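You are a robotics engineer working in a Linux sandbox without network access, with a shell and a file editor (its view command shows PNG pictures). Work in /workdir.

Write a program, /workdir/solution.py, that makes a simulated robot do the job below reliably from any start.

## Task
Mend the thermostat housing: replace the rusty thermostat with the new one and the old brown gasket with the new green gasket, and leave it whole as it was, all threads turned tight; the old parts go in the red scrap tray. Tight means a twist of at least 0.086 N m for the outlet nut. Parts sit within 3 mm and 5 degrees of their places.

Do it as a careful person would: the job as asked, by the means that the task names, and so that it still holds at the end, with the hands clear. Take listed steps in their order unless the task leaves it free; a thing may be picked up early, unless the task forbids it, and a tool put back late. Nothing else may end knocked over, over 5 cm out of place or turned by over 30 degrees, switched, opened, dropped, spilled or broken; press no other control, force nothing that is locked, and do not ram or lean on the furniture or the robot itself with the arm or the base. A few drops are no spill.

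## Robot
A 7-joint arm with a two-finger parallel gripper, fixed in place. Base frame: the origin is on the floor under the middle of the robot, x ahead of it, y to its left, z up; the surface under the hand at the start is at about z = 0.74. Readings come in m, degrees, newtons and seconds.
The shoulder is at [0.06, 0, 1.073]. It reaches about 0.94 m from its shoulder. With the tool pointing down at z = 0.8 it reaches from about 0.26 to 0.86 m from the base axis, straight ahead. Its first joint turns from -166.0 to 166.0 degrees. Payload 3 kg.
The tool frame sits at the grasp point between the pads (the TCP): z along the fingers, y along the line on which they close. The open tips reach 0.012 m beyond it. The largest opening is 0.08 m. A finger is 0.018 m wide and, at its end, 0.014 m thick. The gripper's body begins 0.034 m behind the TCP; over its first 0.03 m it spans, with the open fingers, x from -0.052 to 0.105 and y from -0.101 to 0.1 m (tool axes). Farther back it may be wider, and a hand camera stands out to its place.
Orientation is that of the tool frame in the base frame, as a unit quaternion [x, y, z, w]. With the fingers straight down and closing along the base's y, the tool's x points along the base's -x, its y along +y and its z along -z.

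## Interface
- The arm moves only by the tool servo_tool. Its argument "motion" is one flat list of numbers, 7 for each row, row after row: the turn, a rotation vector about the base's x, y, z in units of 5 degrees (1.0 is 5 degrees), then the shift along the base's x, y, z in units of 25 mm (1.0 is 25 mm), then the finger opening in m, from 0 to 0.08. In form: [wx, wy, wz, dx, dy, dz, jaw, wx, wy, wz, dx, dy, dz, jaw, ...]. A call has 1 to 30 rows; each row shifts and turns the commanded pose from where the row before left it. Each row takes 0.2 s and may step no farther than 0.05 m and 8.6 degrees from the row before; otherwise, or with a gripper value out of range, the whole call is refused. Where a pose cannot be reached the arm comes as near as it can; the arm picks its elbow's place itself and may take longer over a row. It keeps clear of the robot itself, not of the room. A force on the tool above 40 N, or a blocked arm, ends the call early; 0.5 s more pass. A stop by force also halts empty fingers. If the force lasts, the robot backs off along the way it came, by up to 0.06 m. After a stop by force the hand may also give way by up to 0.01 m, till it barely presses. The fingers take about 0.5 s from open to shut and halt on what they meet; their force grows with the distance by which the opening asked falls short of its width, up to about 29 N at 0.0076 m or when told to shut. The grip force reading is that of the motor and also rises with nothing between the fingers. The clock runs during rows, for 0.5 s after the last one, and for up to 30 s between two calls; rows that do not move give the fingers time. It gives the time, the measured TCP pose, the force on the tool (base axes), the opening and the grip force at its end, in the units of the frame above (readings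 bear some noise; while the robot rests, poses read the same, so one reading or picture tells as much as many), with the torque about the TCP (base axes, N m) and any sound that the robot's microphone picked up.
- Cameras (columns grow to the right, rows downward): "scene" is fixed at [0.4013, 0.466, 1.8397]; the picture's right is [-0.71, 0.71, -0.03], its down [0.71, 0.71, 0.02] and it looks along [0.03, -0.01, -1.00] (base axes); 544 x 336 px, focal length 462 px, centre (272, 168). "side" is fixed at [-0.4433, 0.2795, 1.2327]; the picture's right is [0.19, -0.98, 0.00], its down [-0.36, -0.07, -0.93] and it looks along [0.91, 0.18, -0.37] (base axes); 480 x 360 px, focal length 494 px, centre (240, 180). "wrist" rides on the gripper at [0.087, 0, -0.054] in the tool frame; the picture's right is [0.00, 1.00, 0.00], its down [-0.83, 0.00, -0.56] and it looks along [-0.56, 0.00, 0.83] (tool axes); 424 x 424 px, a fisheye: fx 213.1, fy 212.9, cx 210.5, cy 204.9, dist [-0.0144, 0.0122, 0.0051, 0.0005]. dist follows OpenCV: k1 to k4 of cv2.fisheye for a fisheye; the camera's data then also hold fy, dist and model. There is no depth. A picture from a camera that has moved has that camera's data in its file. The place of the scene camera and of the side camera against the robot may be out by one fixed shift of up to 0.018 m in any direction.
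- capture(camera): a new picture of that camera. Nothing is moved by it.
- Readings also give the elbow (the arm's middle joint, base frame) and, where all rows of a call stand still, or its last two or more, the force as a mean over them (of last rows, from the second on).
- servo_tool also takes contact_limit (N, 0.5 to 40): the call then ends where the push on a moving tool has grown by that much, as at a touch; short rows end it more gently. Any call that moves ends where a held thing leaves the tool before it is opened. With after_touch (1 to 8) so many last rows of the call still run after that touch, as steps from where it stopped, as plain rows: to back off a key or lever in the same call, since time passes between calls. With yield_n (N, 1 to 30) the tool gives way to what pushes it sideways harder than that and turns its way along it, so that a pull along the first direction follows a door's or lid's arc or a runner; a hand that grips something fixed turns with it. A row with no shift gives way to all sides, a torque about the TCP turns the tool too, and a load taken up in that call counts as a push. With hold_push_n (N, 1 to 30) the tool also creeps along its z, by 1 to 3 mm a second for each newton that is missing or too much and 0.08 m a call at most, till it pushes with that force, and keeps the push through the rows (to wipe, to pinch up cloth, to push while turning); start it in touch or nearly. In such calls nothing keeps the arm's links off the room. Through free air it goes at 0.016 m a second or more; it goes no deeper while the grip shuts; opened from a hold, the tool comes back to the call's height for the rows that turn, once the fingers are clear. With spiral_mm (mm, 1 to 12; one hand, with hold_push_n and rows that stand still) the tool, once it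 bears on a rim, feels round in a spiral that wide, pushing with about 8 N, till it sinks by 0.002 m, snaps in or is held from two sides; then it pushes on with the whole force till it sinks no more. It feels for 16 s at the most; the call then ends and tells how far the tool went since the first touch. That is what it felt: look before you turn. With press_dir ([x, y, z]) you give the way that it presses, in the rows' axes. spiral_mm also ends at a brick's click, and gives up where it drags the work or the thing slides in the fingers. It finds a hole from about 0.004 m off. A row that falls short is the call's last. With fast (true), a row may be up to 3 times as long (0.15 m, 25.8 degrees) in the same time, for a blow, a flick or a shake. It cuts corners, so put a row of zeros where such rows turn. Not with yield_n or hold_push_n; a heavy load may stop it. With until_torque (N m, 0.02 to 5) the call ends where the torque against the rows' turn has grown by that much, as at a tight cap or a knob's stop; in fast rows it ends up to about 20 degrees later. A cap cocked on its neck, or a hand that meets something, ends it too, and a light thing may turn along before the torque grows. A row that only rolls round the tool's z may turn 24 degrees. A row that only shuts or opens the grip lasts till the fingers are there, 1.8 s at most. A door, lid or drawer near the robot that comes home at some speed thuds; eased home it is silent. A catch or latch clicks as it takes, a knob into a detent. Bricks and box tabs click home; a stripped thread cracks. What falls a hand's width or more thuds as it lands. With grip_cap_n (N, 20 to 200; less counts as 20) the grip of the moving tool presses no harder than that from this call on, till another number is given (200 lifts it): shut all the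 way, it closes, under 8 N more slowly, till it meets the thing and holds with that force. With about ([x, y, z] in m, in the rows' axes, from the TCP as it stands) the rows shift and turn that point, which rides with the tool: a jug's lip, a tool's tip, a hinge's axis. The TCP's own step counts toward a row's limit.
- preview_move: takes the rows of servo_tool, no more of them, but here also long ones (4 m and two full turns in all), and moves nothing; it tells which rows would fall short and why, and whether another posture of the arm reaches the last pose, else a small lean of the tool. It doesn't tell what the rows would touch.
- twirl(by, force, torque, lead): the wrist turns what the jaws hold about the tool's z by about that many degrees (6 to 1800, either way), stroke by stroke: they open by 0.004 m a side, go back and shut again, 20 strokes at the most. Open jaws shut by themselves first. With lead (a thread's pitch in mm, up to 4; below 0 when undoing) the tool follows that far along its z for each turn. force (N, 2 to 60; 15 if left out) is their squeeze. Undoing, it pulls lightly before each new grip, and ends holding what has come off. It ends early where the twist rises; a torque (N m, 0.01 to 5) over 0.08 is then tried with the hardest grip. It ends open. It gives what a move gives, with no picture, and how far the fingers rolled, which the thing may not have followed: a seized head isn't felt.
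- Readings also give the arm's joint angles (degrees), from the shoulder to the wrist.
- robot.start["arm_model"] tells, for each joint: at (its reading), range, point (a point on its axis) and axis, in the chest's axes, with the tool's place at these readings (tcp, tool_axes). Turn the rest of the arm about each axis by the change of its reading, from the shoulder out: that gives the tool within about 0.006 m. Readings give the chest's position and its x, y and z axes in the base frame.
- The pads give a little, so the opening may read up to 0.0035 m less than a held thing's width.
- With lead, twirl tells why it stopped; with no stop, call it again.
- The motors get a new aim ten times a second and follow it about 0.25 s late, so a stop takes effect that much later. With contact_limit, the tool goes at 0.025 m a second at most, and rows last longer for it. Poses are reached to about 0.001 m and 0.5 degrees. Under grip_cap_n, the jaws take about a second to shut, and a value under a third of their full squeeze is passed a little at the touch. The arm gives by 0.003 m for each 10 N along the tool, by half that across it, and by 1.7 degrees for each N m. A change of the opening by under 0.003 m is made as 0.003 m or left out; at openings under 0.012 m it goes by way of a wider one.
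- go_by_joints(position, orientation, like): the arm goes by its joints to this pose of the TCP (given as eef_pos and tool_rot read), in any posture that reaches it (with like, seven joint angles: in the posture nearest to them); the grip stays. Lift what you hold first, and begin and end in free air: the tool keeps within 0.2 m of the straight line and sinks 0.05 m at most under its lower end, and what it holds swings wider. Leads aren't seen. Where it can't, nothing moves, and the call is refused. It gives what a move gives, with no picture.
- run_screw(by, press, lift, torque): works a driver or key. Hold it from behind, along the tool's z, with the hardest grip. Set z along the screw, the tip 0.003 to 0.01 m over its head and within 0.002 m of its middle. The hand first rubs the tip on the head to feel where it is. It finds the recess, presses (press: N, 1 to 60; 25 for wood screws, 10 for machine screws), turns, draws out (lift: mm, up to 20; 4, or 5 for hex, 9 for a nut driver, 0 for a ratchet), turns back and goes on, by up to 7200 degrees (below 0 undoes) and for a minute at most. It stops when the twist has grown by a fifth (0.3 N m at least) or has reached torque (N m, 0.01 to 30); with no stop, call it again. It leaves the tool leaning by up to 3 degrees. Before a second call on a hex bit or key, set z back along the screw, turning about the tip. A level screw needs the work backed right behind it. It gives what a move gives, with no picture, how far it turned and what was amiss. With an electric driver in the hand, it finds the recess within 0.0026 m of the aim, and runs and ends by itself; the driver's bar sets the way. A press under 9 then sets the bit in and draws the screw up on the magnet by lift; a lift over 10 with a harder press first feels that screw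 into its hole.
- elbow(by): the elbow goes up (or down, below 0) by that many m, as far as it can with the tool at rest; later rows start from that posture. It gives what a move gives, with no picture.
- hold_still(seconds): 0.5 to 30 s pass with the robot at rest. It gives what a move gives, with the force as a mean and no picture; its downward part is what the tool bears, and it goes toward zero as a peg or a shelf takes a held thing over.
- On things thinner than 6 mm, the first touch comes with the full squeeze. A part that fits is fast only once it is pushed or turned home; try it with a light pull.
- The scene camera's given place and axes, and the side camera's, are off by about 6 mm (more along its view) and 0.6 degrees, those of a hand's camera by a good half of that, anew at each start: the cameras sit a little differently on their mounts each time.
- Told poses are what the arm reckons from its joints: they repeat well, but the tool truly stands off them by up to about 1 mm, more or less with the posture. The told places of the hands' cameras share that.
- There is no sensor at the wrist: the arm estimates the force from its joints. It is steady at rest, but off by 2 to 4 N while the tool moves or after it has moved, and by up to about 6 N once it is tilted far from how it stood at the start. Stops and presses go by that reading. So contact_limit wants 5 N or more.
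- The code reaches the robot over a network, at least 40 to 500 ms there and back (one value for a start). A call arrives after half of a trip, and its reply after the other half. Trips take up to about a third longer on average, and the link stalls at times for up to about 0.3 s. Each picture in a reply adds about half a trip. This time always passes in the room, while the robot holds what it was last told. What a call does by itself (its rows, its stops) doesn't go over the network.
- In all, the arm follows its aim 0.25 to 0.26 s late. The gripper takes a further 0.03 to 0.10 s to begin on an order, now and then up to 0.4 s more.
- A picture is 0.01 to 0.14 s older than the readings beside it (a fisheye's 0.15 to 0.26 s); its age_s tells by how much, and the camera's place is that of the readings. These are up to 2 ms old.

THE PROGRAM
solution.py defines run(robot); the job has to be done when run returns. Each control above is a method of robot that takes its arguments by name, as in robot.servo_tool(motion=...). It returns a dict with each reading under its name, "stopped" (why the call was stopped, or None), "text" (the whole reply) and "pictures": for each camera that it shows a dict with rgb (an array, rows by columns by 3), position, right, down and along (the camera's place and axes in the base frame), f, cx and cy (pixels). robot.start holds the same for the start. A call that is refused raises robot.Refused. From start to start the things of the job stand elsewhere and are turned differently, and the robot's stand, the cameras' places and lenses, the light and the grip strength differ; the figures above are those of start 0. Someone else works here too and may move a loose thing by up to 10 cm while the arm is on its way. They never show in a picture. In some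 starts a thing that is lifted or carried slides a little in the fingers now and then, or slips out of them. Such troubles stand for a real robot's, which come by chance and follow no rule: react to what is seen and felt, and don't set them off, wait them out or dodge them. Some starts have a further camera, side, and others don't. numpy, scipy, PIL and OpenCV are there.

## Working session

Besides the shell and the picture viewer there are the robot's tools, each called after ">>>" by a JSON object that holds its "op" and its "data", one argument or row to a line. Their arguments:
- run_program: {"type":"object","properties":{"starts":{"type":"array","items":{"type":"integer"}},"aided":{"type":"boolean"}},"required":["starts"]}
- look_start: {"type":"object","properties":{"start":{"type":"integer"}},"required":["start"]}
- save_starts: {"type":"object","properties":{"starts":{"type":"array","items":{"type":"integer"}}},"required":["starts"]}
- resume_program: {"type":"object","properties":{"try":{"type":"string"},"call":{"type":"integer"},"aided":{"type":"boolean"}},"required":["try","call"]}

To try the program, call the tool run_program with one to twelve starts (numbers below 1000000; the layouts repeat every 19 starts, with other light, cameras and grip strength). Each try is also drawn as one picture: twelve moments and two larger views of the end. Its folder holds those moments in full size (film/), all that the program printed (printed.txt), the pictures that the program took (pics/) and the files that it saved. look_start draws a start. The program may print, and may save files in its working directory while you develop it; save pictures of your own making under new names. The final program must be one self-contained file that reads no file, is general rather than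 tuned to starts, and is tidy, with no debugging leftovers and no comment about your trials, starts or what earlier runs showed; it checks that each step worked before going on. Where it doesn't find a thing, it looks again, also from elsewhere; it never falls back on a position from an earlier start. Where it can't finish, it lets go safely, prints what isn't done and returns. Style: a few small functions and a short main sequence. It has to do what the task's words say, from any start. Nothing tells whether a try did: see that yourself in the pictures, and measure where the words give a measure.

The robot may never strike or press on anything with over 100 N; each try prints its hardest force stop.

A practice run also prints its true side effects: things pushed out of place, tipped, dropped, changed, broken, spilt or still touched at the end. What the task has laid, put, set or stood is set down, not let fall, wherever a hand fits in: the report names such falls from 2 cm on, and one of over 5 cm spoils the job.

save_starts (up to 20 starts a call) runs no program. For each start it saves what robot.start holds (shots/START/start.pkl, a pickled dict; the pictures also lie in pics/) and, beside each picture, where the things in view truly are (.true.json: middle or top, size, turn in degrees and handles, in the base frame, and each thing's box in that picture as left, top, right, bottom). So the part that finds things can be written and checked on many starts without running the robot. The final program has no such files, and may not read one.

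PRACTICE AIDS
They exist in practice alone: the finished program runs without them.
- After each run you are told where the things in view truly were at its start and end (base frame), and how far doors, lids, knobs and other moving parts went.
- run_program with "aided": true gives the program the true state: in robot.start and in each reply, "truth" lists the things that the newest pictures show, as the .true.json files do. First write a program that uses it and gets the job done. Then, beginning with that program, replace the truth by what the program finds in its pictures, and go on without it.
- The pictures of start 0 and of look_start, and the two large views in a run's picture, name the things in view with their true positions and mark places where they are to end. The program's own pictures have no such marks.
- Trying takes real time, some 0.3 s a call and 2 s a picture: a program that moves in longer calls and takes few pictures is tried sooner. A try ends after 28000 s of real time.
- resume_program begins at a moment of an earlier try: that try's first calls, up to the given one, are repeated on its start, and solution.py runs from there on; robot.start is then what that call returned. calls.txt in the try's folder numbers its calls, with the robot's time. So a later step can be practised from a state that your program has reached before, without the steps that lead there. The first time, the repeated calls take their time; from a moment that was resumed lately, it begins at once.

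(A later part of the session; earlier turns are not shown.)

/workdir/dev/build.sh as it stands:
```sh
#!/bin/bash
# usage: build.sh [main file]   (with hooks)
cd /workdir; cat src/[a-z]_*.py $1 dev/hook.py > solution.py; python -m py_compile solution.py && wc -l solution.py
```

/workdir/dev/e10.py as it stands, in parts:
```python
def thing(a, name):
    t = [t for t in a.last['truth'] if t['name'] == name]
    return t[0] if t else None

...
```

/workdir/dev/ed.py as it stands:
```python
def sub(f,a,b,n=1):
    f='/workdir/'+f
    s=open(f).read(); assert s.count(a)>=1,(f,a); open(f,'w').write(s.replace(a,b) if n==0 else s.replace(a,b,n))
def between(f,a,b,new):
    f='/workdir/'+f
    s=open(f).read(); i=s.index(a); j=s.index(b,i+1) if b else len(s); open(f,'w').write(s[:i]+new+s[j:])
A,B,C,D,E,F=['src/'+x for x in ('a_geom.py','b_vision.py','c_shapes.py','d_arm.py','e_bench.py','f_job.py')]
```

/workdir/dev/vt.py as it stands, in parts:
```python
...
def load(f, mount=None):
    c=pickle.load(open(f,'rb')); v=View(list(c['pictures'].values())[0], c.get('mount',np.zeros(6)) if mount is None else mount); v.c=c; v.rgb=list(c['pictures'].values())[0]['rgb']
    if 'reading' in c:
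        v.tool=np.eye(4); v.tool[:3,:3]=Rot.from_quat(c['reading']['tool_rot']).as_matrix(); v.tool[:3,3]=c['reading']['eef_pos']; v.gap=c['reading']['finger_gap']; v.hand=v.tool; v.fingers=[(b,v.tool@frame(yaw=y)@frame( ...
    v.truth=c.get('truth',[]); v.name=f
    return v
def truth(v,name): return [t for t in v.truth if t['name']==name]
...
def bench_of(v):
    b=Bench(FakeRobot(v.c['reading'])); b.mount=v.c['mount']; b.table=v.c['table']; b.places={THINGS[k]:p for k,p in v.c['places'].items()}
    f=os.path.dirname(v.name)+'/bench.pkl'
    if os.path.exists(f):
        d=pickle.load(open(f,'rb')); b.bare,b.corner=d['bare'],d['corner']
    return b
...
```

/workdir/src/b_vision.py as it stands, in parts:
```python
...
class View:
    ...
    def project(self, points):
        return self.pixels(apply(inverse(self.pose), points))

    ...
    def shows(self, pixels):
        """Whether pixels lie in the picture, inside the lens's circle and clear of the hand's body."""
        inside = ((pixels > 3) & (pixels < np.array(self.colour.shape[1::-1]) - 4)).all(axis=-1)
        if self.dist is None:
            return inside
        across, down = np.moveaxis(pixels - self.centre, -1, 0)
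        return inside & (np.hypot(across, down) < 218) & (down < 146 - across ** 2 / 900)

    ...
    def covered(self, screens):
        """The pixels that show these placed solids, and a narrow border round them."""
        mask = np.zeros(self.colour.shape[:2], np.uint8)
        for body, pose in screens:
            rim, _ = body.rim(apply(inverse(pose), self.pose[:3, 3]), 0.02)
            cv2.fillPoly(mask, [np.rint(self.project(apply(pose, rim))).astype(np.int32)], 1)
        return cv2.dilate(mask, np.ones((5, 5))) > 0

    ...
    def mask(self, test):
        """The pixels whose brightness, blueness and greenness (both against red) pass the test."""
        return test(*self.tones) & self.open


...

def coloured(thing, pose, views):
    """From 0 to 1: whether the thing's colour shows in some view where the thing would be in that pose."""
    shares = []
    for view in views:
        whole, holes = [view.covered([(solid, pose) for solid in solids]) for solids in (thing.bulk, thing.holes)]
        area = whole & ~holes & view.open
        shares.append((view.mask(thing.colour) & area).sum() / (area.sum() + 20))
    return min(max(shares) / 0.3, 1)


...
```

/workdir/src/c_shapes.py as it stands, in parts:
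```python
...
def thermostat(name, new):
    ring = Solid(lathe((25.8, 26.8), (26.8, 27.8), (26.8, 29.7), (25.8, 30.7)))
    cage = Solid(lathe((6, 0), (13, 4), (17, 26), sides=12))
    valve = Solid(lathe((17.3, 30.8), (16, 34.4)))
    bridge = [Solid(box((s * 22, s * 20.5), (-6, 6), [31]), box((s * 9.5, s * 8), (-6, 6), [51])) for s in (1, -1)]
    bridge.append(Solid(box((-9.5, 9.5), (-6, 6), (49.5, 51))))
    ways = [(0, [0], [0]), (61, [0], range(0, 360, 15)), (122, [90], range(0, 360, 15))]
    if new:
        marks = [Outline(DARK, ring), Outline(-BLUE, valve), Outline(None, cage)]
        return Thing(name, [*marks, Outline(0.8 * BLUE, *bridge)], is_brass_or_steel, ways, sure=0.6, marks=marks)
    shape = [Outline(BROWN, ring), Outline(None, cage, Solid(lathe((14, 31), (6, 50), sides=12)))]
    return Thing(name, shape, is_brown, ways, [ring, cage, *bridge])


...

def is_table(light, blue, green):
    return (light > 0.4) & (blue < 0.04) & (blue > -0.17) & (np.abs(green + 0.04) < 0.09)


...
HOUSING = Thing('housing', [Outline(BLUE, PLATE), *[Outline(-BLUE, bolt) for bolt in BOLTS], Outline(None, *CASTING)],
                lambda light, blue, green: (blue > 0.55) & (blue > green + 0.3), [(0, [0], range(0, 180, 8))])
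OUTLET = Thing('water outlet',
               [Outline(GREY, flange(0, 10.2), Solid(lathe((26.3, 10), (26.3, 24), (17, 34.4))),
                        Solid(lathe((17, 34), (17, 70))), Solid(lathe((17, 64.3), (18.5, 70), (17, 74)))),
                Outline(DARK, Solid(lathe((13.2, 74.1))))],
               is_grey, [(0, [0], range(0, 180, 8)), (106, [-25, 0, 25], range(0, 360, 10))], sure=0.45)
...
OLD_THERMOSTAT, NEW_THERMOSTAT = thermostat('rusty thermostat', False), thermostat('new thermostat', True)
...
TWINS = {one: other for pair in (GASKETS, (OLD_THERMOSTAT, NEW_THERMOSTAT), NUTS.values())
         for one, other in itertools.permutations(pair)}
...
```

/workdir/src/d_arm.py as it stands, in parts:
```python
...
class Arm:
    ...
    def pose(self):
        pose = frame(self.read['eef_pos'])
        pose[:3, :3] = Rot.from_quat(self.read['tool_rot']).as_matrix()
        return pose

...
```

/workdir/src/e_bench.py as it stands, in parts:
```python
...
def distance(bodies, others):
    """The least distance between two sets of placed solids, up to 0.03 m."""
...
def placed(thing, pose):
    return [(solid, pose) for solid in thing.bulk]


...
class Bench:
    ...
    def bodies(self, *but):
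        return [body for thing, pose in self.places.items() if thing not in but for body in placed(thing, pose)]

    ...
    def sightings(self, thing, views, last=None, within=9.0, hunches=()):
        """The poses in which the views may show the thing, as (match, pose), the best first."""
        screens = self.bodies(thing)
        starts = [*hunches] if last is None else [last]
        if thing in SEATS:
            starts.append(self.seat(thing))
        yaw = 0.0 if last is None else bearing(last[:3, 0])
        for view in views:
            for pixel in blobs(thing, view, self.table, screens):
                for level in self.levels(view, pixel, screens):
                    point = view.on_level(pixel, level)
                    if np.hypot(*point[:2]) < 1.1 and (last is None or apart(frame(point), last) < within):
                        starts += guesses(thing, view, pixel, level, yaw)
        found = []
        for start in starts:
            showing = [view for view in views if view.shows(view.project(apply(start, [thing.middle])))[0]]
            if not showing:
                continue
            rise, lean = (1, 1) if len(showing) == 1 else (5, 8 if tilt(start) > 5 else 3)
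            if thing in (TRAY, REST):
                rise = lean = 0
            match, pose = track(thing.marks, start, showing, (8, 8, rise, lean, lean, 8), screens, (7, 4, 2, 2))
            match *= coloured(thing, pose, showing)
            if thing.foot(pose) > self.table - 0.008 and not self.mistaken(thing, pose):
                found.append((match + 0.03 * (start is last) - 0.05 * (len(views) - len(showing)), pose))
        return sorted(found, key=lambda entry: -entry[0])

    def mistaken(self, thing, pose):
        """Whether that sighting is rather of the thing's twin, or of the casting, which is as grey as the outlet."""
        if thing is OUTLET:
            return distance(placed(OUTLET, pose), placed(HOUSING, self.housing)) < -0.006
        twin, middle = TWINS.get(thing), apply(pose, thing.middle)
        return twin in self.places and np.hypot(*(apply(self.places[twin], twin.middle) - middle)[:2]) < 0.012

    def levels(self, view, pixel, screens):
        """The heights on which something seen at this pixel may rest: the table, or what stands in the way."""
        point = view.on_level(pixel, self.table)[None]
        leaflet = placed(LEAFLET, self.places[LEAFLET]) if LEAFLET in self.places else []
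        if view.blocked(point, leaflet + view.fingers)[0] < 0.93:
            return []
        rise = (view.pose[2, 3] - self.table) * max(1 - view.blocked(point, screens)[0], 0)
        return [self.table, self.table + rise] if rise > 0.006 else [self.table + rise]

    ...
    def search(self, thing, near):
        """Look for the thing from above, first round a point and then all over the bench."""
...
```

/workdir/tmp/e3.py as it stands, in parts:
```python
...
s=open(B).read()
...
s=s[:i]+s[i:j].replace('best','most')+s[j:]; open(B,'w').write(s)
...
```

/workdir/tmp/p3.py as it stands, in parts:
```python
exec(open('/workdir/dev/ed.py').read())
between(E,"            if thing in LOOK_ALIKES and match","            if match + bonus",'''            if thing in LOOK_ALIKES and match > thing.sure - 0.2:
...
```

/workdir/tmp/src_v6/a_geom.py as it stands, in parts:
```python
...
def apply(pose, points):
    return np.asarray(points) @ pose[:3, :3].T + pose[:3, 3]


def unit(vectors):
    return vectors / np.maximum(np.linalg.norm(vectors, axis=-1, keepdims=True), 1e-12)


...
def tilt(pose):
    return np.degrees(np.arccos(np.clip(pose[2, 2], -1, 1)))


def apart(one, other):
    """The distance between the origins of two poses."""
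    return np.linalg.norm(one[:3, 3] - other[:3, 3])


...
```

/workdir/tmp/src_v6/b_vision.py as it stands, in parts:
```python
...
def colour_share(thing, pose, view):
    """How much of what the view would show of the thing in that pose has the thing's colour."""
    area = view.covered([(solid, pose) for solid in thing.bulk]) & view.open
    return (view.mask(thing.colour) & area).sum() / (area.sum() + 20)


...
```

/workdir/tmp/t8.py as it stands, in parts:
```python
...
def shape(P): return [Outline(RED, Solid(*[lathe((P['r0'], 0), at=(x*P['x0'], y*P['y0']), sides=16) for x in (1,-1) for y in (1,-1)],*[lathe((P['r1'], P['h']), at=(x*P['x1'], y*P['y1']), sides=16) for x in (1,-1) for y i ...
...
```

```bash
cd /workdir && python - <<'E'
exec(open('dev/ed.py').read())
sub(C,'(122, [90], range(0, 360, 15))','(135, [0], range(0, 360, 15))')
E
cat > tmp/s3.py <<'E'
import re,sys
from multiprocessing import Pool
exec(open('/workdir/dev/vt.py').read())
t=NEW_THERMOSTAT
def cases():
    for r in sorted(glob.glob('runs/016_*')+glob.glob('runs/02[49]_*')+glob.glob('runs/033_*')):
        for l in open(r+'/log.txt'):
            m=re.search(r'sightings +new_thermostat \[v(\d+) v(\d+)\] <[^>]*> 0.06',l)
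            if m: yield r,int(m[1]),int(m[2])
def job(c):
    r,a,b=c
    vs=[load(f'{r}/v{i}.pkl') for i in (a,b)]; be=bench_of(vs[1]); tr=truth(vs[1],'new thermostat'); t0=truth(vs[0],'new thermostat')
    if not vs[1].truth or (tr and t0 and tr[0]['centre']!=t0[0]['centre']): return []
    out=[]; scr=be.bodies(t)
    for m,p in be.sightings(t,vs,be.places[t],0.08)[:6]:
        if m<0.35 or any(apart(p,o[-1])<0.003 for o in out): continue
        ring=(apply(p,(0,0,0.0255)))
        ok=bool(tr) and np.linalg.norm(ring-tr[0]['centre'])<0.012 and abs(tilt(p)-tr[0]['tilt'])<15
        near=bool(tr) and np.linalg.norm(ring-tr[0]['centre'])<0.03
        S=[]
        for v in vs:
            area=v.covered([(t.shape[0].solids[0],p)])&v.open
            f=unit(v.pose[:3,3]-apply(p,(0,0,0.029)))@p[:3,2]
            S.append((f,area.sum(),np.array([x[area] for x in v.tones]).astype(np.float16)))
        out.append((r[5:],a,ok,near,m,S,tilt(p),p))
    return out
C=list(cases()); print(len(C),flush=True)
with Pool(2) as pool: R=[x for y in pool.map(job,C,1) for x in y]
pickle.dump(R,open('tmp/s3.pkl','wb'))
E
time python tmp/s3.py
cat > tmp/s4.py <<'E'
import pickle,numpy as np,cv2
R=pickle.load(open('tmp/s3.pkl','rb'))
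ims=[]
for sel in (lambda x,f:x[2] and f>0.5, lambda x,f:x[2] and f<-0.2, lambda x,f:not x[3]):
    T=np.hstack([s[2] for x in R for s in x[5] if sel(x,s[0])]).astype(float)
    H=np.histogram2d(T[2],T[1],bins=(200,300),range=((-1.2,0.8),(-2.2,0.8)))[0]
    im=cv2.applyColorMap((255*np.log1p(H)/np.log1p(H.max())).astype(np.uint8),cv2.COLORMAP_JET); im=cv2.resize(im,None,fx=1.6,fy=1.6)
    for b in (-2,-1.5,-1,-0.5,0): cv2.line(im,(int((b+2.2)*160),0),(int((b+2.2)*160),320),(255,255,255)); cv2.putText(im,str(b),(int((b+2.2)*160),310),0,0.4,(255,255,255))
    for g in (-1,-0.5,0): cv2.line(im,(0,int((g+1.2)*160)),(480,int((g+1.2)*160)),(255,255,255)); cv2.putText(im,str(g),(0,int((g+1.2)*160)),0,0.4,(255,255,255))
    ims.append(im)
cv2.imwrite('tmp/m.png',np.hstack(ims))
E
python tmp/s4.py
```

```text
104
real	1m6.738s
user	2m8.151s
sys	0m2.370s
```

View /workdir/tmp/m.png

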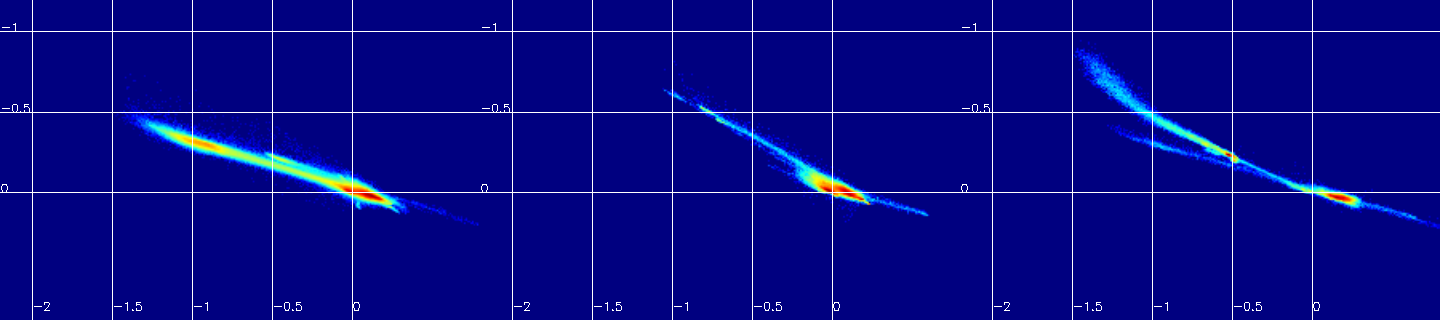

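```bash
cd /workdir && cat > tmp/s4.py <<'E'
import pickle,numpy as np
np.set_printoptions(precision=2,suppress=True,linewidth=170)
R=pickle.load(open('tmp/s3.pkl','rb'))
def share(s): return ((s[2][1]<-0.6)&(s[2][2]>0.4*s[2][1])).sum()/(s[1]+20)
X=np.array([(s[0],share(s)) for x in R if x[2] for s in x[5] if s[1]>200])
for lo in np.arange(-1,1,0.2):
    k=(X[:,0]>=lo)&(X[:,0]<lo+0.2)
    if k.any(): print('%.1f'%lo,k.sum(),np.percentile(X[k,1],[0,10,50,90,100]))
def agree(x): return sum(s[0]*(share(s)-0.06) for s in x[5])
for name,sel in (('true upright',lambda x:x[2] and x[6]<25),('true lying',lambda x:x[2] and x[6]>=25),('wrong pose',lambda x:not x[2] and x[3]),('phantom',lambda x:not x[3])):
    M=np.array([(x[4],agree(x)) for x in R if sel(x)]); print(name,len(M),np.percentile(M,[0,10,50,90,100],axis=0).T)
    print('   ',[(x[0],x[1],round(x[4],2),round(agree(x),3),int(x[6])) for x in sorted((x for x in R if sel(x)),key=lambda x:agree(x)*(1 if 'true' in name else -1))[:7]])
E
python tmp/s4.py
```

```text
-1.0 5 [0. 0. 0. 0. 0.]
-0.8 7 [0. 0. 0. 0. 0.]
-0.6 4 [0. 0. 0. 0. 0.]
-0.4 4 [0. 0. 0. 0. 0.]
-0.2 5 [0.03 0.03 0.07 0.07 0.08]
-0.0 2 [0.1  0.1  0.11 0.11 0.11]
0.2 8 [0.11 0.11 0.23 0.3  0.31]
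0.4 8 [0.21 0.23 0.25 0.28 0.29]
0.6 13 [0.14 0.14 0.15 0.29 0.33]
0.8 120 [0.13 0.14 0.18 0.23 0.28]
true upright 60 [[0.61 0.62 0.72 0.81 0.83]
 [0.12 0.19 0.21 0.23 0.24]]
    [('016_start6', 45, np.float64(0.81), np.float64(0.119), 0), ('033_start44', 45, np.float64(0.81), np.float64(0.122), 0), ('024_start25', 60, np.float64(0.82), np.float64(0.132), 1), ('033_start41', 45, np.float64(0.82), np.float64(0.16), 0), ('024_start28', 57, np.float64(0.79), np.float64(0.174), 0), ('033_start42', 45, np.float64(0.79), np.float64(0.185), 0), ('024_start27', 57, np.float64(0.81), np.float64(0.196), 0)]
true lying 28 [[0.67 0.71 0.79 0.96 0.99]
 [0.   0.03 0.1  0.22 0.24]]
    [('033_start38', 49, np.float64(0.8), np.float64(0.004), 60), ('024_start27', 64, np.float64(0.8), np.float64(0.015), 60), ('024_start27', 62, np.float64(0.79), np.float64(0.016), 60), ('029_start24', 23, np.float64(0.84), np.float64(0.031), 129), ('029_start24', 25, np.float64(0.87), np.float64(0.036), 129), ('033_start38', 55, np.float64(0.72), np.float64(0.04), 60), ('024_start24', 80, np.float64(0.77), np.float64(0.055), 130)]
wrong pose 77 [[ 0.35  0.38  0.44  0.71  0.94]
 [-0.27 -0.24 -0.16  0.15  0.22]]
    [('016_start21', 49, np.float64(0.42), np.float64(0.221), 67), ('033_start35', 47, np.float64(0.43), np.float64(0.203), 9), ('033_start35', 61, np.float64(0.4), np.float64(0.195), 10), ('016_start20', 45, np.float64(0.38), np.float64(0.192), 66), ('024_start32', 48, np.float64(0.39), np.float64(0.19), 68), ('016_start19', 53, np.float64(0.39), np.float64(0.188), 6), ('033_start43', 45, np.float64(0.41), np.float64(0.187), 68)]
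phantom 24 [[ 0.36  0.37  0.43  0.48  0.48]
 [-0.1  -0.1  -0.03  0.07  0.1 ]]
    [('033_start38', 67, np.float64(0.48), np.float64(0.102), 137), ('033_start38', 65, np.float64(0.48), np.float64(0.093), 136), ('033_start38', 61, np.float64(0.37), np.float64(0.075), 134), ('033_start38', 67, np.float64(0.38), np.float64(0.068), 138), ('024_start24', 71, np.float64(0.36), np.float64(0.036), 130), ('033_start35', 83, np.float64(0.36), np.float64(0.017), 61), ('033_start38', 61, np.float64(0.39), np.float64(0.015), 58)]
```

```bash
cd /workdir && python - <<'E'
exec(open('dev/ed.py').read())
sub(C,'''def is_table(''','''def is_brass(light, blue, green):
    return (blue < -0.6) & (green > 0.4 * blue)


def is_table(''')
sub(B,'''def coloured(thing, pose, views):
    """From 0 to 1: whether the thing's colour shows in some view where the thing would be in that pose."""
    shares = []
    for view in views:
        whole, holes = [view.covered([(solid, pose) for solid in solids]) for solids in (thing.bulk, thing.holes)]
        area = whole & ~holes & view.open
        shares.append((view.mask(thing.colour) & area).sum() / (area.sum() + 20))
    return min(max(shares) / 0.3, 1)
''','''def share(view, colour, pose, solids, holes=()):
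    """How much of the solids in that pose, less their holes, the view shows in this colour."""
    whole, gaps = [view.covered([(solid, pose) for solid in group]) for group in (solids, holes)]
    area = whole & ~gaps & view.open
    return (view.mask(colour) & area).sum() / (area.sum() + 20)


def coloured(thing, pose, views):
    """From 0 to 1: whether the thing's colour shows in some view where the thing would be in that pose."""
    return min(max(share(view, thing.colour, pose, thing.bulk, thing.holes) for view in views) / 0.3, 1)
''')
sub(E,'not self.mistaken(thing, pose):','not self.mistaken(thing, pose, showing):')
between(E,'    def mistaken(','    def levels(','''    def mistaken(self, thing, pose, views):
        """Whether that sighting is rather of the thing's twin, or of the casting, which is as grey as the outlet.

        The new thermostat's ring looks the same from both sides; the brass of its valve tells which side shows.
        """
        if thing is OUTLET:
            return distance(placed(OUTLET, pose), placed(HOUSING, self.housing)) < -0.006
        twin, middle = TWINS.get(thing), apply(pose, thing.middle)
        if thing is NEW_THERMOSTAT:
            facing = [unit(view.pose[:3, 3] - middle) @ pose[:3, 2] for view in views]
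            if np.dot(facing, [share(view, is_brass, pose, thing.bulk[:1]) - 0.06 for view in views]) < -0.02:
                return True
        return twin in self.places and np.hypot(*(apply(self.places[twin], twin.middle) - middle)[:2]) < 0.012

''')
E
grep -n "share" src/*.py | grep -v '"""' | head -30
cat > tmp/s5.py <<'E'
import re,sys
from multiprocessing import Pool
exec(open('/workdir/dev/vt.py').read())
t=NEW_THERMOSTAT
def job(r):
    vs=[load(f'{r}/v{i}.pkl') for i in range(1,9)]; be=bench_of(vs[-1]); 
    wide=[load(f'{r}/v{i}.pkl',vs[-1].c['mount']) for i in (1,2,3)]
    for k in (NEW_THERMOSTAT,): be.places.pop(k,None)
    tr=[x for v in vs for x in truth(v,'new thermostat')]
    s=be.sightings(t,wide)
    if not s: return r,None
    m,p=s[0]; mid=apply(p,t.middle)
    sh=[(round(unit(v.pose[:3,3]-mid)@p[:3,2],2),round(share(v,is_brass,p,t.bulk[:1]),2)) for v in wide if v.shows(v.project(mid[None]))[0]]
    return r[5:],'%.2f'%m,'err %.1f'%(1000*np.linalg.norm(mid-tr[0]['centre'])) if tr else None,'t%.0f'%tilt(p),[(float(a),float(b)) for a,b in sh]
with Pool(2) as pool:
    for x in pool.map(job,sorted(glob.glob('runs/016_*')+glob.glob('runs/033_*')+glob.glob('runs/024_*'))): print(*x)
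E
python tmp/s5.py
```

```text
src/b_vision.py:152:    the share of the visible outline that lies on an edge.
src/b_vision.py:198:def share(view, colour, pose, solids, holes=()):
src/b_vision.py:207:    return min(max(share(view, thing.colour, pose, thing.bulk, thing.holes) for view in views) / 0.3, 1)
src/d_arm.py:76:        for share in np.linspace(0, 1, int(np.ceil(count)) + 1)[1:]:
src/d_arm.py:77:            pose = frame(start[:3, 3] + share * (goal - start)[:3, 3], yaws[0] + share * (yaws[1] - yaws[0]))
src/d_arm.py:78:            pose[:3, :3] = pose[:3, :3] @ (Rot.from_rotvec(share * lean, degrees=True) * first).as_matrix()
src/d_arm.py:86:    def row(self, start, goal, share=1.0):
src/d_arm.py:88:        return [*(share * turn / 5), *(share * (goal - start)[:3, 3] / 0.025), self.jaw]
src/e_bench.py:217:            if np.dot(facing, [share(view, is_brass, pose, thing.bulk[:1]) - 0.06 for view in views]) < -0.02:
src/f_job.py:399:    Returns the gaps between the fingers at those shares of the stroke.
src/f_job.py:403:    for share in stops:
src/f_job.py:404:        rows += arm.rows(nut_hand(bench, side, way * (60 * share - 30), strokes + way * share), turn=20)multiprocessing.pool.RemoteTraceback: 
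"""
Traceback (most recent call last):
  File "/workdir/tmp/s5.py", line 6, in job
    vs=[load(f'{r}/v{i}.pkl') for i in range(1,9)]; be=bench_of(vs[-1]);
        ~~~~^^^^^^^^^^^^^^^^^
  File "<string>", line 6, in load
FileNotFoundError: [Errno 2] No such file or directory: 'runs/016_start22/v3.pkl'
"""

The above exception was the direct cause of the following exception:

Traceback (most recent call last):
  File "/workdir/tmp/s5.py", line 16, in <module>
    for x in pool.map(job,sorted(glob.glob('runs/016_*')+glob.glob('runs/033_*')+glob.glob('runs/024_*'))): print(*x)
             ~~~~~~~~^^^^^^^^^^^^^^^^^^^^^^^^^^^^^^^^^^^^^^^^^^^^^^^^^^^^^^^^^^^^^^^^^^^^^^^^^^^^^^^^^^^^^
FileNotFoundError: [Errno 2] No such file or directory: 'runs/016_start22/v3.pkl'
```

```bash
cd /workdir && sed -i 's/^def share(view/def colour_share(view/; s/max(share(view, thing.colour/max(colour_share(view, thing.colour/' src/b_vision.py && python - <<'E'
exec(open('dev/ed.py').read())
sub(E,'''            facing = [unit(view.pose[:3, 3] - middle) @ pose[:3, 2] for view in views]
            if np.dot(facing, [share(view, is_brass, pose, thing.bulk[:1]) - 0.06 for view in views]) < -0.02:
''','''            facing = [unit(view.pose[:3, 3] - middle) @ pose[:3, 2] for view in views]
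            brass = [colour_share(view, is_brass, pose, thing.bulk[:1]) - 0.06 for view in views]
            if np.dot(facing, brass) < -0.02:
''')
E
sed -i 's/round(share(/round(colour_share(/; s/^def job(r):/def job(r):\n    if not os.path.exists(r+"\/v9.pkl"): return r,"short"/' tmp/s5.py; python tmp/s5.py; awk 'length>120' src/*.py
```

```text
016_start13 0.77 err 2.3 t2 [(0.79, 0.11), (0.63, 0.0), (0.83, 0.05)]
016_start14 0.73 err 0.9 t3 [(0.8, 0.1), (0.63, 0.06), (0.86, 0.08)]
016_start15 0.83 err 0.8 t2 [(0.9, 0.05), (0.94, 0.08)]
016_start16 0.76 err 1.6 t2 [(0.8, 0.03), (0.64, 0.0), (0.83, 0.12)]
016_start17 0.69 err 4.9 t157 [(-0.81, 0.1), (-0.99, 0.03), (-0.93, 0.02)]
016_start19 0.84 err 1.0 t1 [(0.99, 0.06), (0.85, 0.05), (0.76, 0.07)]
016_start20 0.53 err 3.3 t133 [(-0.81, 0.04), (-0.54, 0.05), (-0.99, 0.05)]
016_start21 0.84 err 2.6 t0 [(0.96, 0.12), (0.92, 0.08), (0.7, 0.13)]
runs/016_start22 short
016_start4 0.51 err 0.9 t59 [(-0.3, 0.0), (-0.36, 0.0), (-0.08, 0.12)]
016_start6 0.80 err 1.1 t2 [(0.72, 0.05), (0.61, 0.07), (0.74, 0.06)]
016_start8 0.71 err 1.7 t4 [(0.8, 0.11), (0.62, 0.07), (0.87, 0.07)]
024_start22 0.83 err 1.4 t1 [(0.99, 0.08), (0.85, 0.11), (0.76, 0.13)]
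024_start23 0.54 err 2.3 t60 [(-0.33, 0.0), (-0.4, 0.0), (-0.09, 0.16)]
024_start24 0.76 err 1.3 t3 [(0.82, 0.07), (0.64, 0.09), (0.87, 0.05)]
024_start25 0.81 err 1.8 t2 [(0.72, 0.06), (0.61, 0.09), (0.74, 0.07)]
024_start26 0.73 err 1.2 t3 [(0.67, 0.05), (0.53, 0.01), (0.85, 0.1)]
024_start27 0.68 err 2.9 t3 [(0.79, 0.1), (0.62, 0.06), (0.87, 0.07)]
024_start28 0.70 err 0.8 t3 [(0.83, 0.05), (0.82, 0.11), (0.66, 0.04)]
024_start29 0.74 err 0.3 t0 [(0.91, 0.09), (0.91, 0.1), (0.68, 0.14)]
024_start30 0.70 err 2.0 t2 [(0.76, 0.08), (0.58, 0.07), (0.9, 0.05)]
024_start31 0.71 err 1.2 t3 [(0.87, 0.07), (0.89, 0.09), (0.66, 0.0)]
024_start32 0.76 err 0.6 t2 [(0.79, 0.12), (0.63, 0.0), (0.83, 0.05)]
024_start33 0.57 err 4.0 t3 [(0.79, 0.08), (0.61, 0.04), (0.86, 0.07)]
033_start34 0.82 err 0.5 t2 [(0.9, 0.05), (0.94, 0.07)]
033_start35 0.77 err 1.4 t3 [(0.81, 0.03), (0.65, 0.0), (0.84, 0.12)]
033_start36 0.84 err 0.6 t1 [(0.96, 0.06), (0.74, 0.03), (0.89, 0.09)]
033_start37 0.79 err 1.7 t2 [(0.67, 0.11), (0.55, 0.09), (0.75, 0.06)]
033_start38 0.85 err 1.0 t1 [(0.99, 0.07), (0.84, 0.05), (0.77, 0.07)]
033_start39 0.80 err 1.2 t2 [(0.74, 0.05), (0.59, 0.07), (0.81, 0.07)]
033_start40 0.82 err 0.9 t0 [(0.97, 0.1), (0.92, 0.07), (0.71, 0.1)]
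033_start41 0.85 err 0.6 t0 [(0.99, 0.07), (0.85, 0.12), (0.77, 0.15)]
033_start42 0.54 err 5.4 t135 [(-0.87, 0.0), (-0.72, 0.0), (-0.98, 0.06)]
033_start43 0.79 err 1.6 t3 [(0.82, 0.09), (0.65, 0.11), (0.86, 0.07)]
033_start44 0.80 err 2.7 t2 [(0.72, 0.04), (0.6, 0.07), (0.74, 0.06)]
033_start45 0.69 err 2.1 t3 [(0.67, 0.04), (0.53, 0.01), (0.84, 0.1)]
```

```bash
cd /workdir && python - <<'E'
exec(open('dev/ed.py').read())
between(E,'    def mistaken(','    def levels(','''    def mistaken(self, thing, pose, views):
        """Whether that sighting is rather of the thing's twin, or of the casting, which is as grey as the outlet.

        The new thermostat's ring looks the same from both sides, but its brass valve does not show from below.
        """
        if thing is OUTLET:
            return distance(placed(OUTLET, pose), placed(HOUSING, self.housing)) < -0.006
        twin, middle = TWINS.get(thing), apply(pose, thing.middle)
        below = [view for view in views if unit(view.pose[:3, 3] - middle) @ pose[:3, 2] < -0.25]
        if thing is NEW_THERMOSTAT and any(colour_share(view, is_brass, pose, thing.bulk[:1]) > 0.03 for view in below):
            return True
        return twin in self.places and np.hypot(*(apply(self.places[twin], twin.middle) - middle)[:2]) < 0.012

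''')
E
awk 'length>120' src/*.py; python tmp/s5.py | cut -c1-40 | paste - - - ; python tmp/s3.py; python tmp/s4.py | tail -8
```

```text
016_start13 0.77 err 2.3 t2 [(0.79, 0.11	016_start14 0.73 err 0.9 t3 [(0.8, 0.1),	016_start15 0.83 err 0.8 t2 [(0.9, 0.05)
016_start16 0.76 err 1.6 t2 [(0.8, 0.03)	016_start17 0.82 err 5.5 t2 [(0.92, 0.09	016_start19 0.84 err 1.0 t1 [(0.99, 0.06
016_start20 0.75 err 1.4 t2 [(0.75, 0.04	016_start21 0.84 err 2.6 t0 [(0.96, 0.12	runs/016_start22 short
016_start4 0.67 err 1.5 t4 [(0.67, 0.0),	016_start6 0.80 err 1.1 t2 [(0.72, 0.05)	016_start8 0.71 err 1.7 t4 [(0.8, 0.11),
024_start22 0.83 err 1.4 t1 [(0.99, 0.08	024_start23 0.72 err 0.6 t4 [(0.67, 0.0)	024_start24 0.76 err 1.3 t3 [(0.82, 0.07
024_start25 0.81 err 1.8 t2 [(0.72, 0.06	024_start26 0.73 err 1.2 t3 [(0.67, 0.05	024_start27 0.68 err 2.9 t3 [(0.79, 0.1)
024_start28 0.70 err 0.8 t3 [(0.83, 0.05	024_start29 0.74 err 0.3 t0 [(0.91, 0.09	024_start30 0.70 err 2.0 t2 [(0.76, 0.08
024_start31 0.71 err 1.2 t3 [(0.87, 0.07	024_start32 0.76 err 0.6 t2 [(0.79, 0.12	024_start33 0.57 err 4.0 t3 [(0.79, 0.08
033_start34 0.82 err 0.5 t2 [(0.9, 0.05)	033_start35 0.77 err 1.4 t3 [(0.81, 0.03	033_start36 0.84 err 0.6 t1 [(0.96, 0.06
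033_start37 0.79 err 1.7 t2 [(0.67, 0.11	033_start38 0.85 err 1.0 t1 [(0.99, 0.07	033_start39 0.80 err 1.2 t2 [(0.74, 0.05
033_start40 0.82 err 0.9 t0 [(0.97, 0.1)	033_start41 0.85 err 0.6 t0 [(0.99, 0.07	033_start42 0.77 err 1.7 t3 [(0.67, 0.0)
033_start43 0.79 err 1.6 t3 [(0.82, 0.09	033_start44 0.80 err 2.7 t2 [(0.72, 0.04	033_start45 0.69 err 2.1 t3 [(0.67, 0.04
104
 [0.   0.03 0.1  0.22 0.24]]
    [('033_start38', 49, np.float64(0.8), np.float64(0.004), 60), ('024_start27', 64, np.float64(0.8), np.float64(0.015), 60), ('024_start27', 62, np.float64(0.79), np.float64(0.016), 60), ('029_start24', 23, np.float64(0.84), np.float64(0.031), 129), ('029_start24', 25, np.float64(0.87), np.float64(0.036), 129), ('033_start38', 55, np.float64(0.72), np.float64(0.04), 60), ('024_start24', 80, np.float64(0.77), np.float64(0.055), 130)]
wrong pose 41 [[ 0.35  0.36  0.39  0.52  0.58]
 [-0.1  -0.06  0.18  0.21  0.26]]
    [('016_start19', 57, np.float64(0.39), np.float64(0.257), 62), ('024_start32', 48, np.float64(0.36), np.float64(0.225), 61), ('016_start21', 49, np.float64(0.42), np.float64(0.221), 67), ('033_start35', 47, np.float64(0.41), np.float64(0.211), 2), ('033_start35', 57, np.float64(0.39), np.float64(0.208), 9), ('024_start26', 66, np.float64(0.38), np.float64(0.205), 60), ('033_start37', 45, np.float64(0.48), np.float64(0.203), 66)]
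phantom 25 [[ 0.36  0.37  0.44  0.48  0.48]
 [-0.1  -0.1  -0.04  0.07  0.1 ]]
    [('033_start38', 67, np.float64(0.48), np.float64(0.102), 137), ('033_start38', 65, np.float64(0.48), np.float64(0.093), 136), ('033_start38', 61, np.float64(0.37), np.float64(0.075), 134), ('033_start38', 67, np.float64(0.38), np.float64(0.068), 138), ('024_start24', 71, np.float64(0.36), np.float64(0.036), 130), ('033_start35', 83, np.float64(0.36), np.float64(0.017), 61), ('033_start38', 61, np.float64(0.39), np.float64(0.015), 58)]
```

```bash
cd /workdir && python tmp/o3.py 2>&1 | tail -20; cp -r src tmp/src_v7; dev/build.sh
```

```text
201 inspections replayed; differing:
35 [('0.55', '<446.3 515.6 812.3 y44.7 t0.3>'), ('0.19', '<440.0 419.1 821.5 y-124.3 t106.6>')]
36 [('0.64', '<410.5 621.9 812.9 y45.2 t0.4>')]
37 [('0.55', '<630.5 -49.6 813.2 y0.5 t0.3>'), ('0.20', '<629.8 -42.1 811.9 y-102.0 t5.1>')]
40 [('0.58', '<482.0 622.2 813.1 y44.7 t0.3>'), ('0.19', '<441.0 622.5 814.6 y-162.4 t1.3>')]
41 [('0.52', '<586.8 516.2 813.0 y44.9 t0.4>'), ('0.11', '<562.9 438.1 815.8 y-120.5 t112.9>')]
43 [('0.56', '<410.3 553.0 813.1 y45.2 t0.4>')]
1771 solution.py
```

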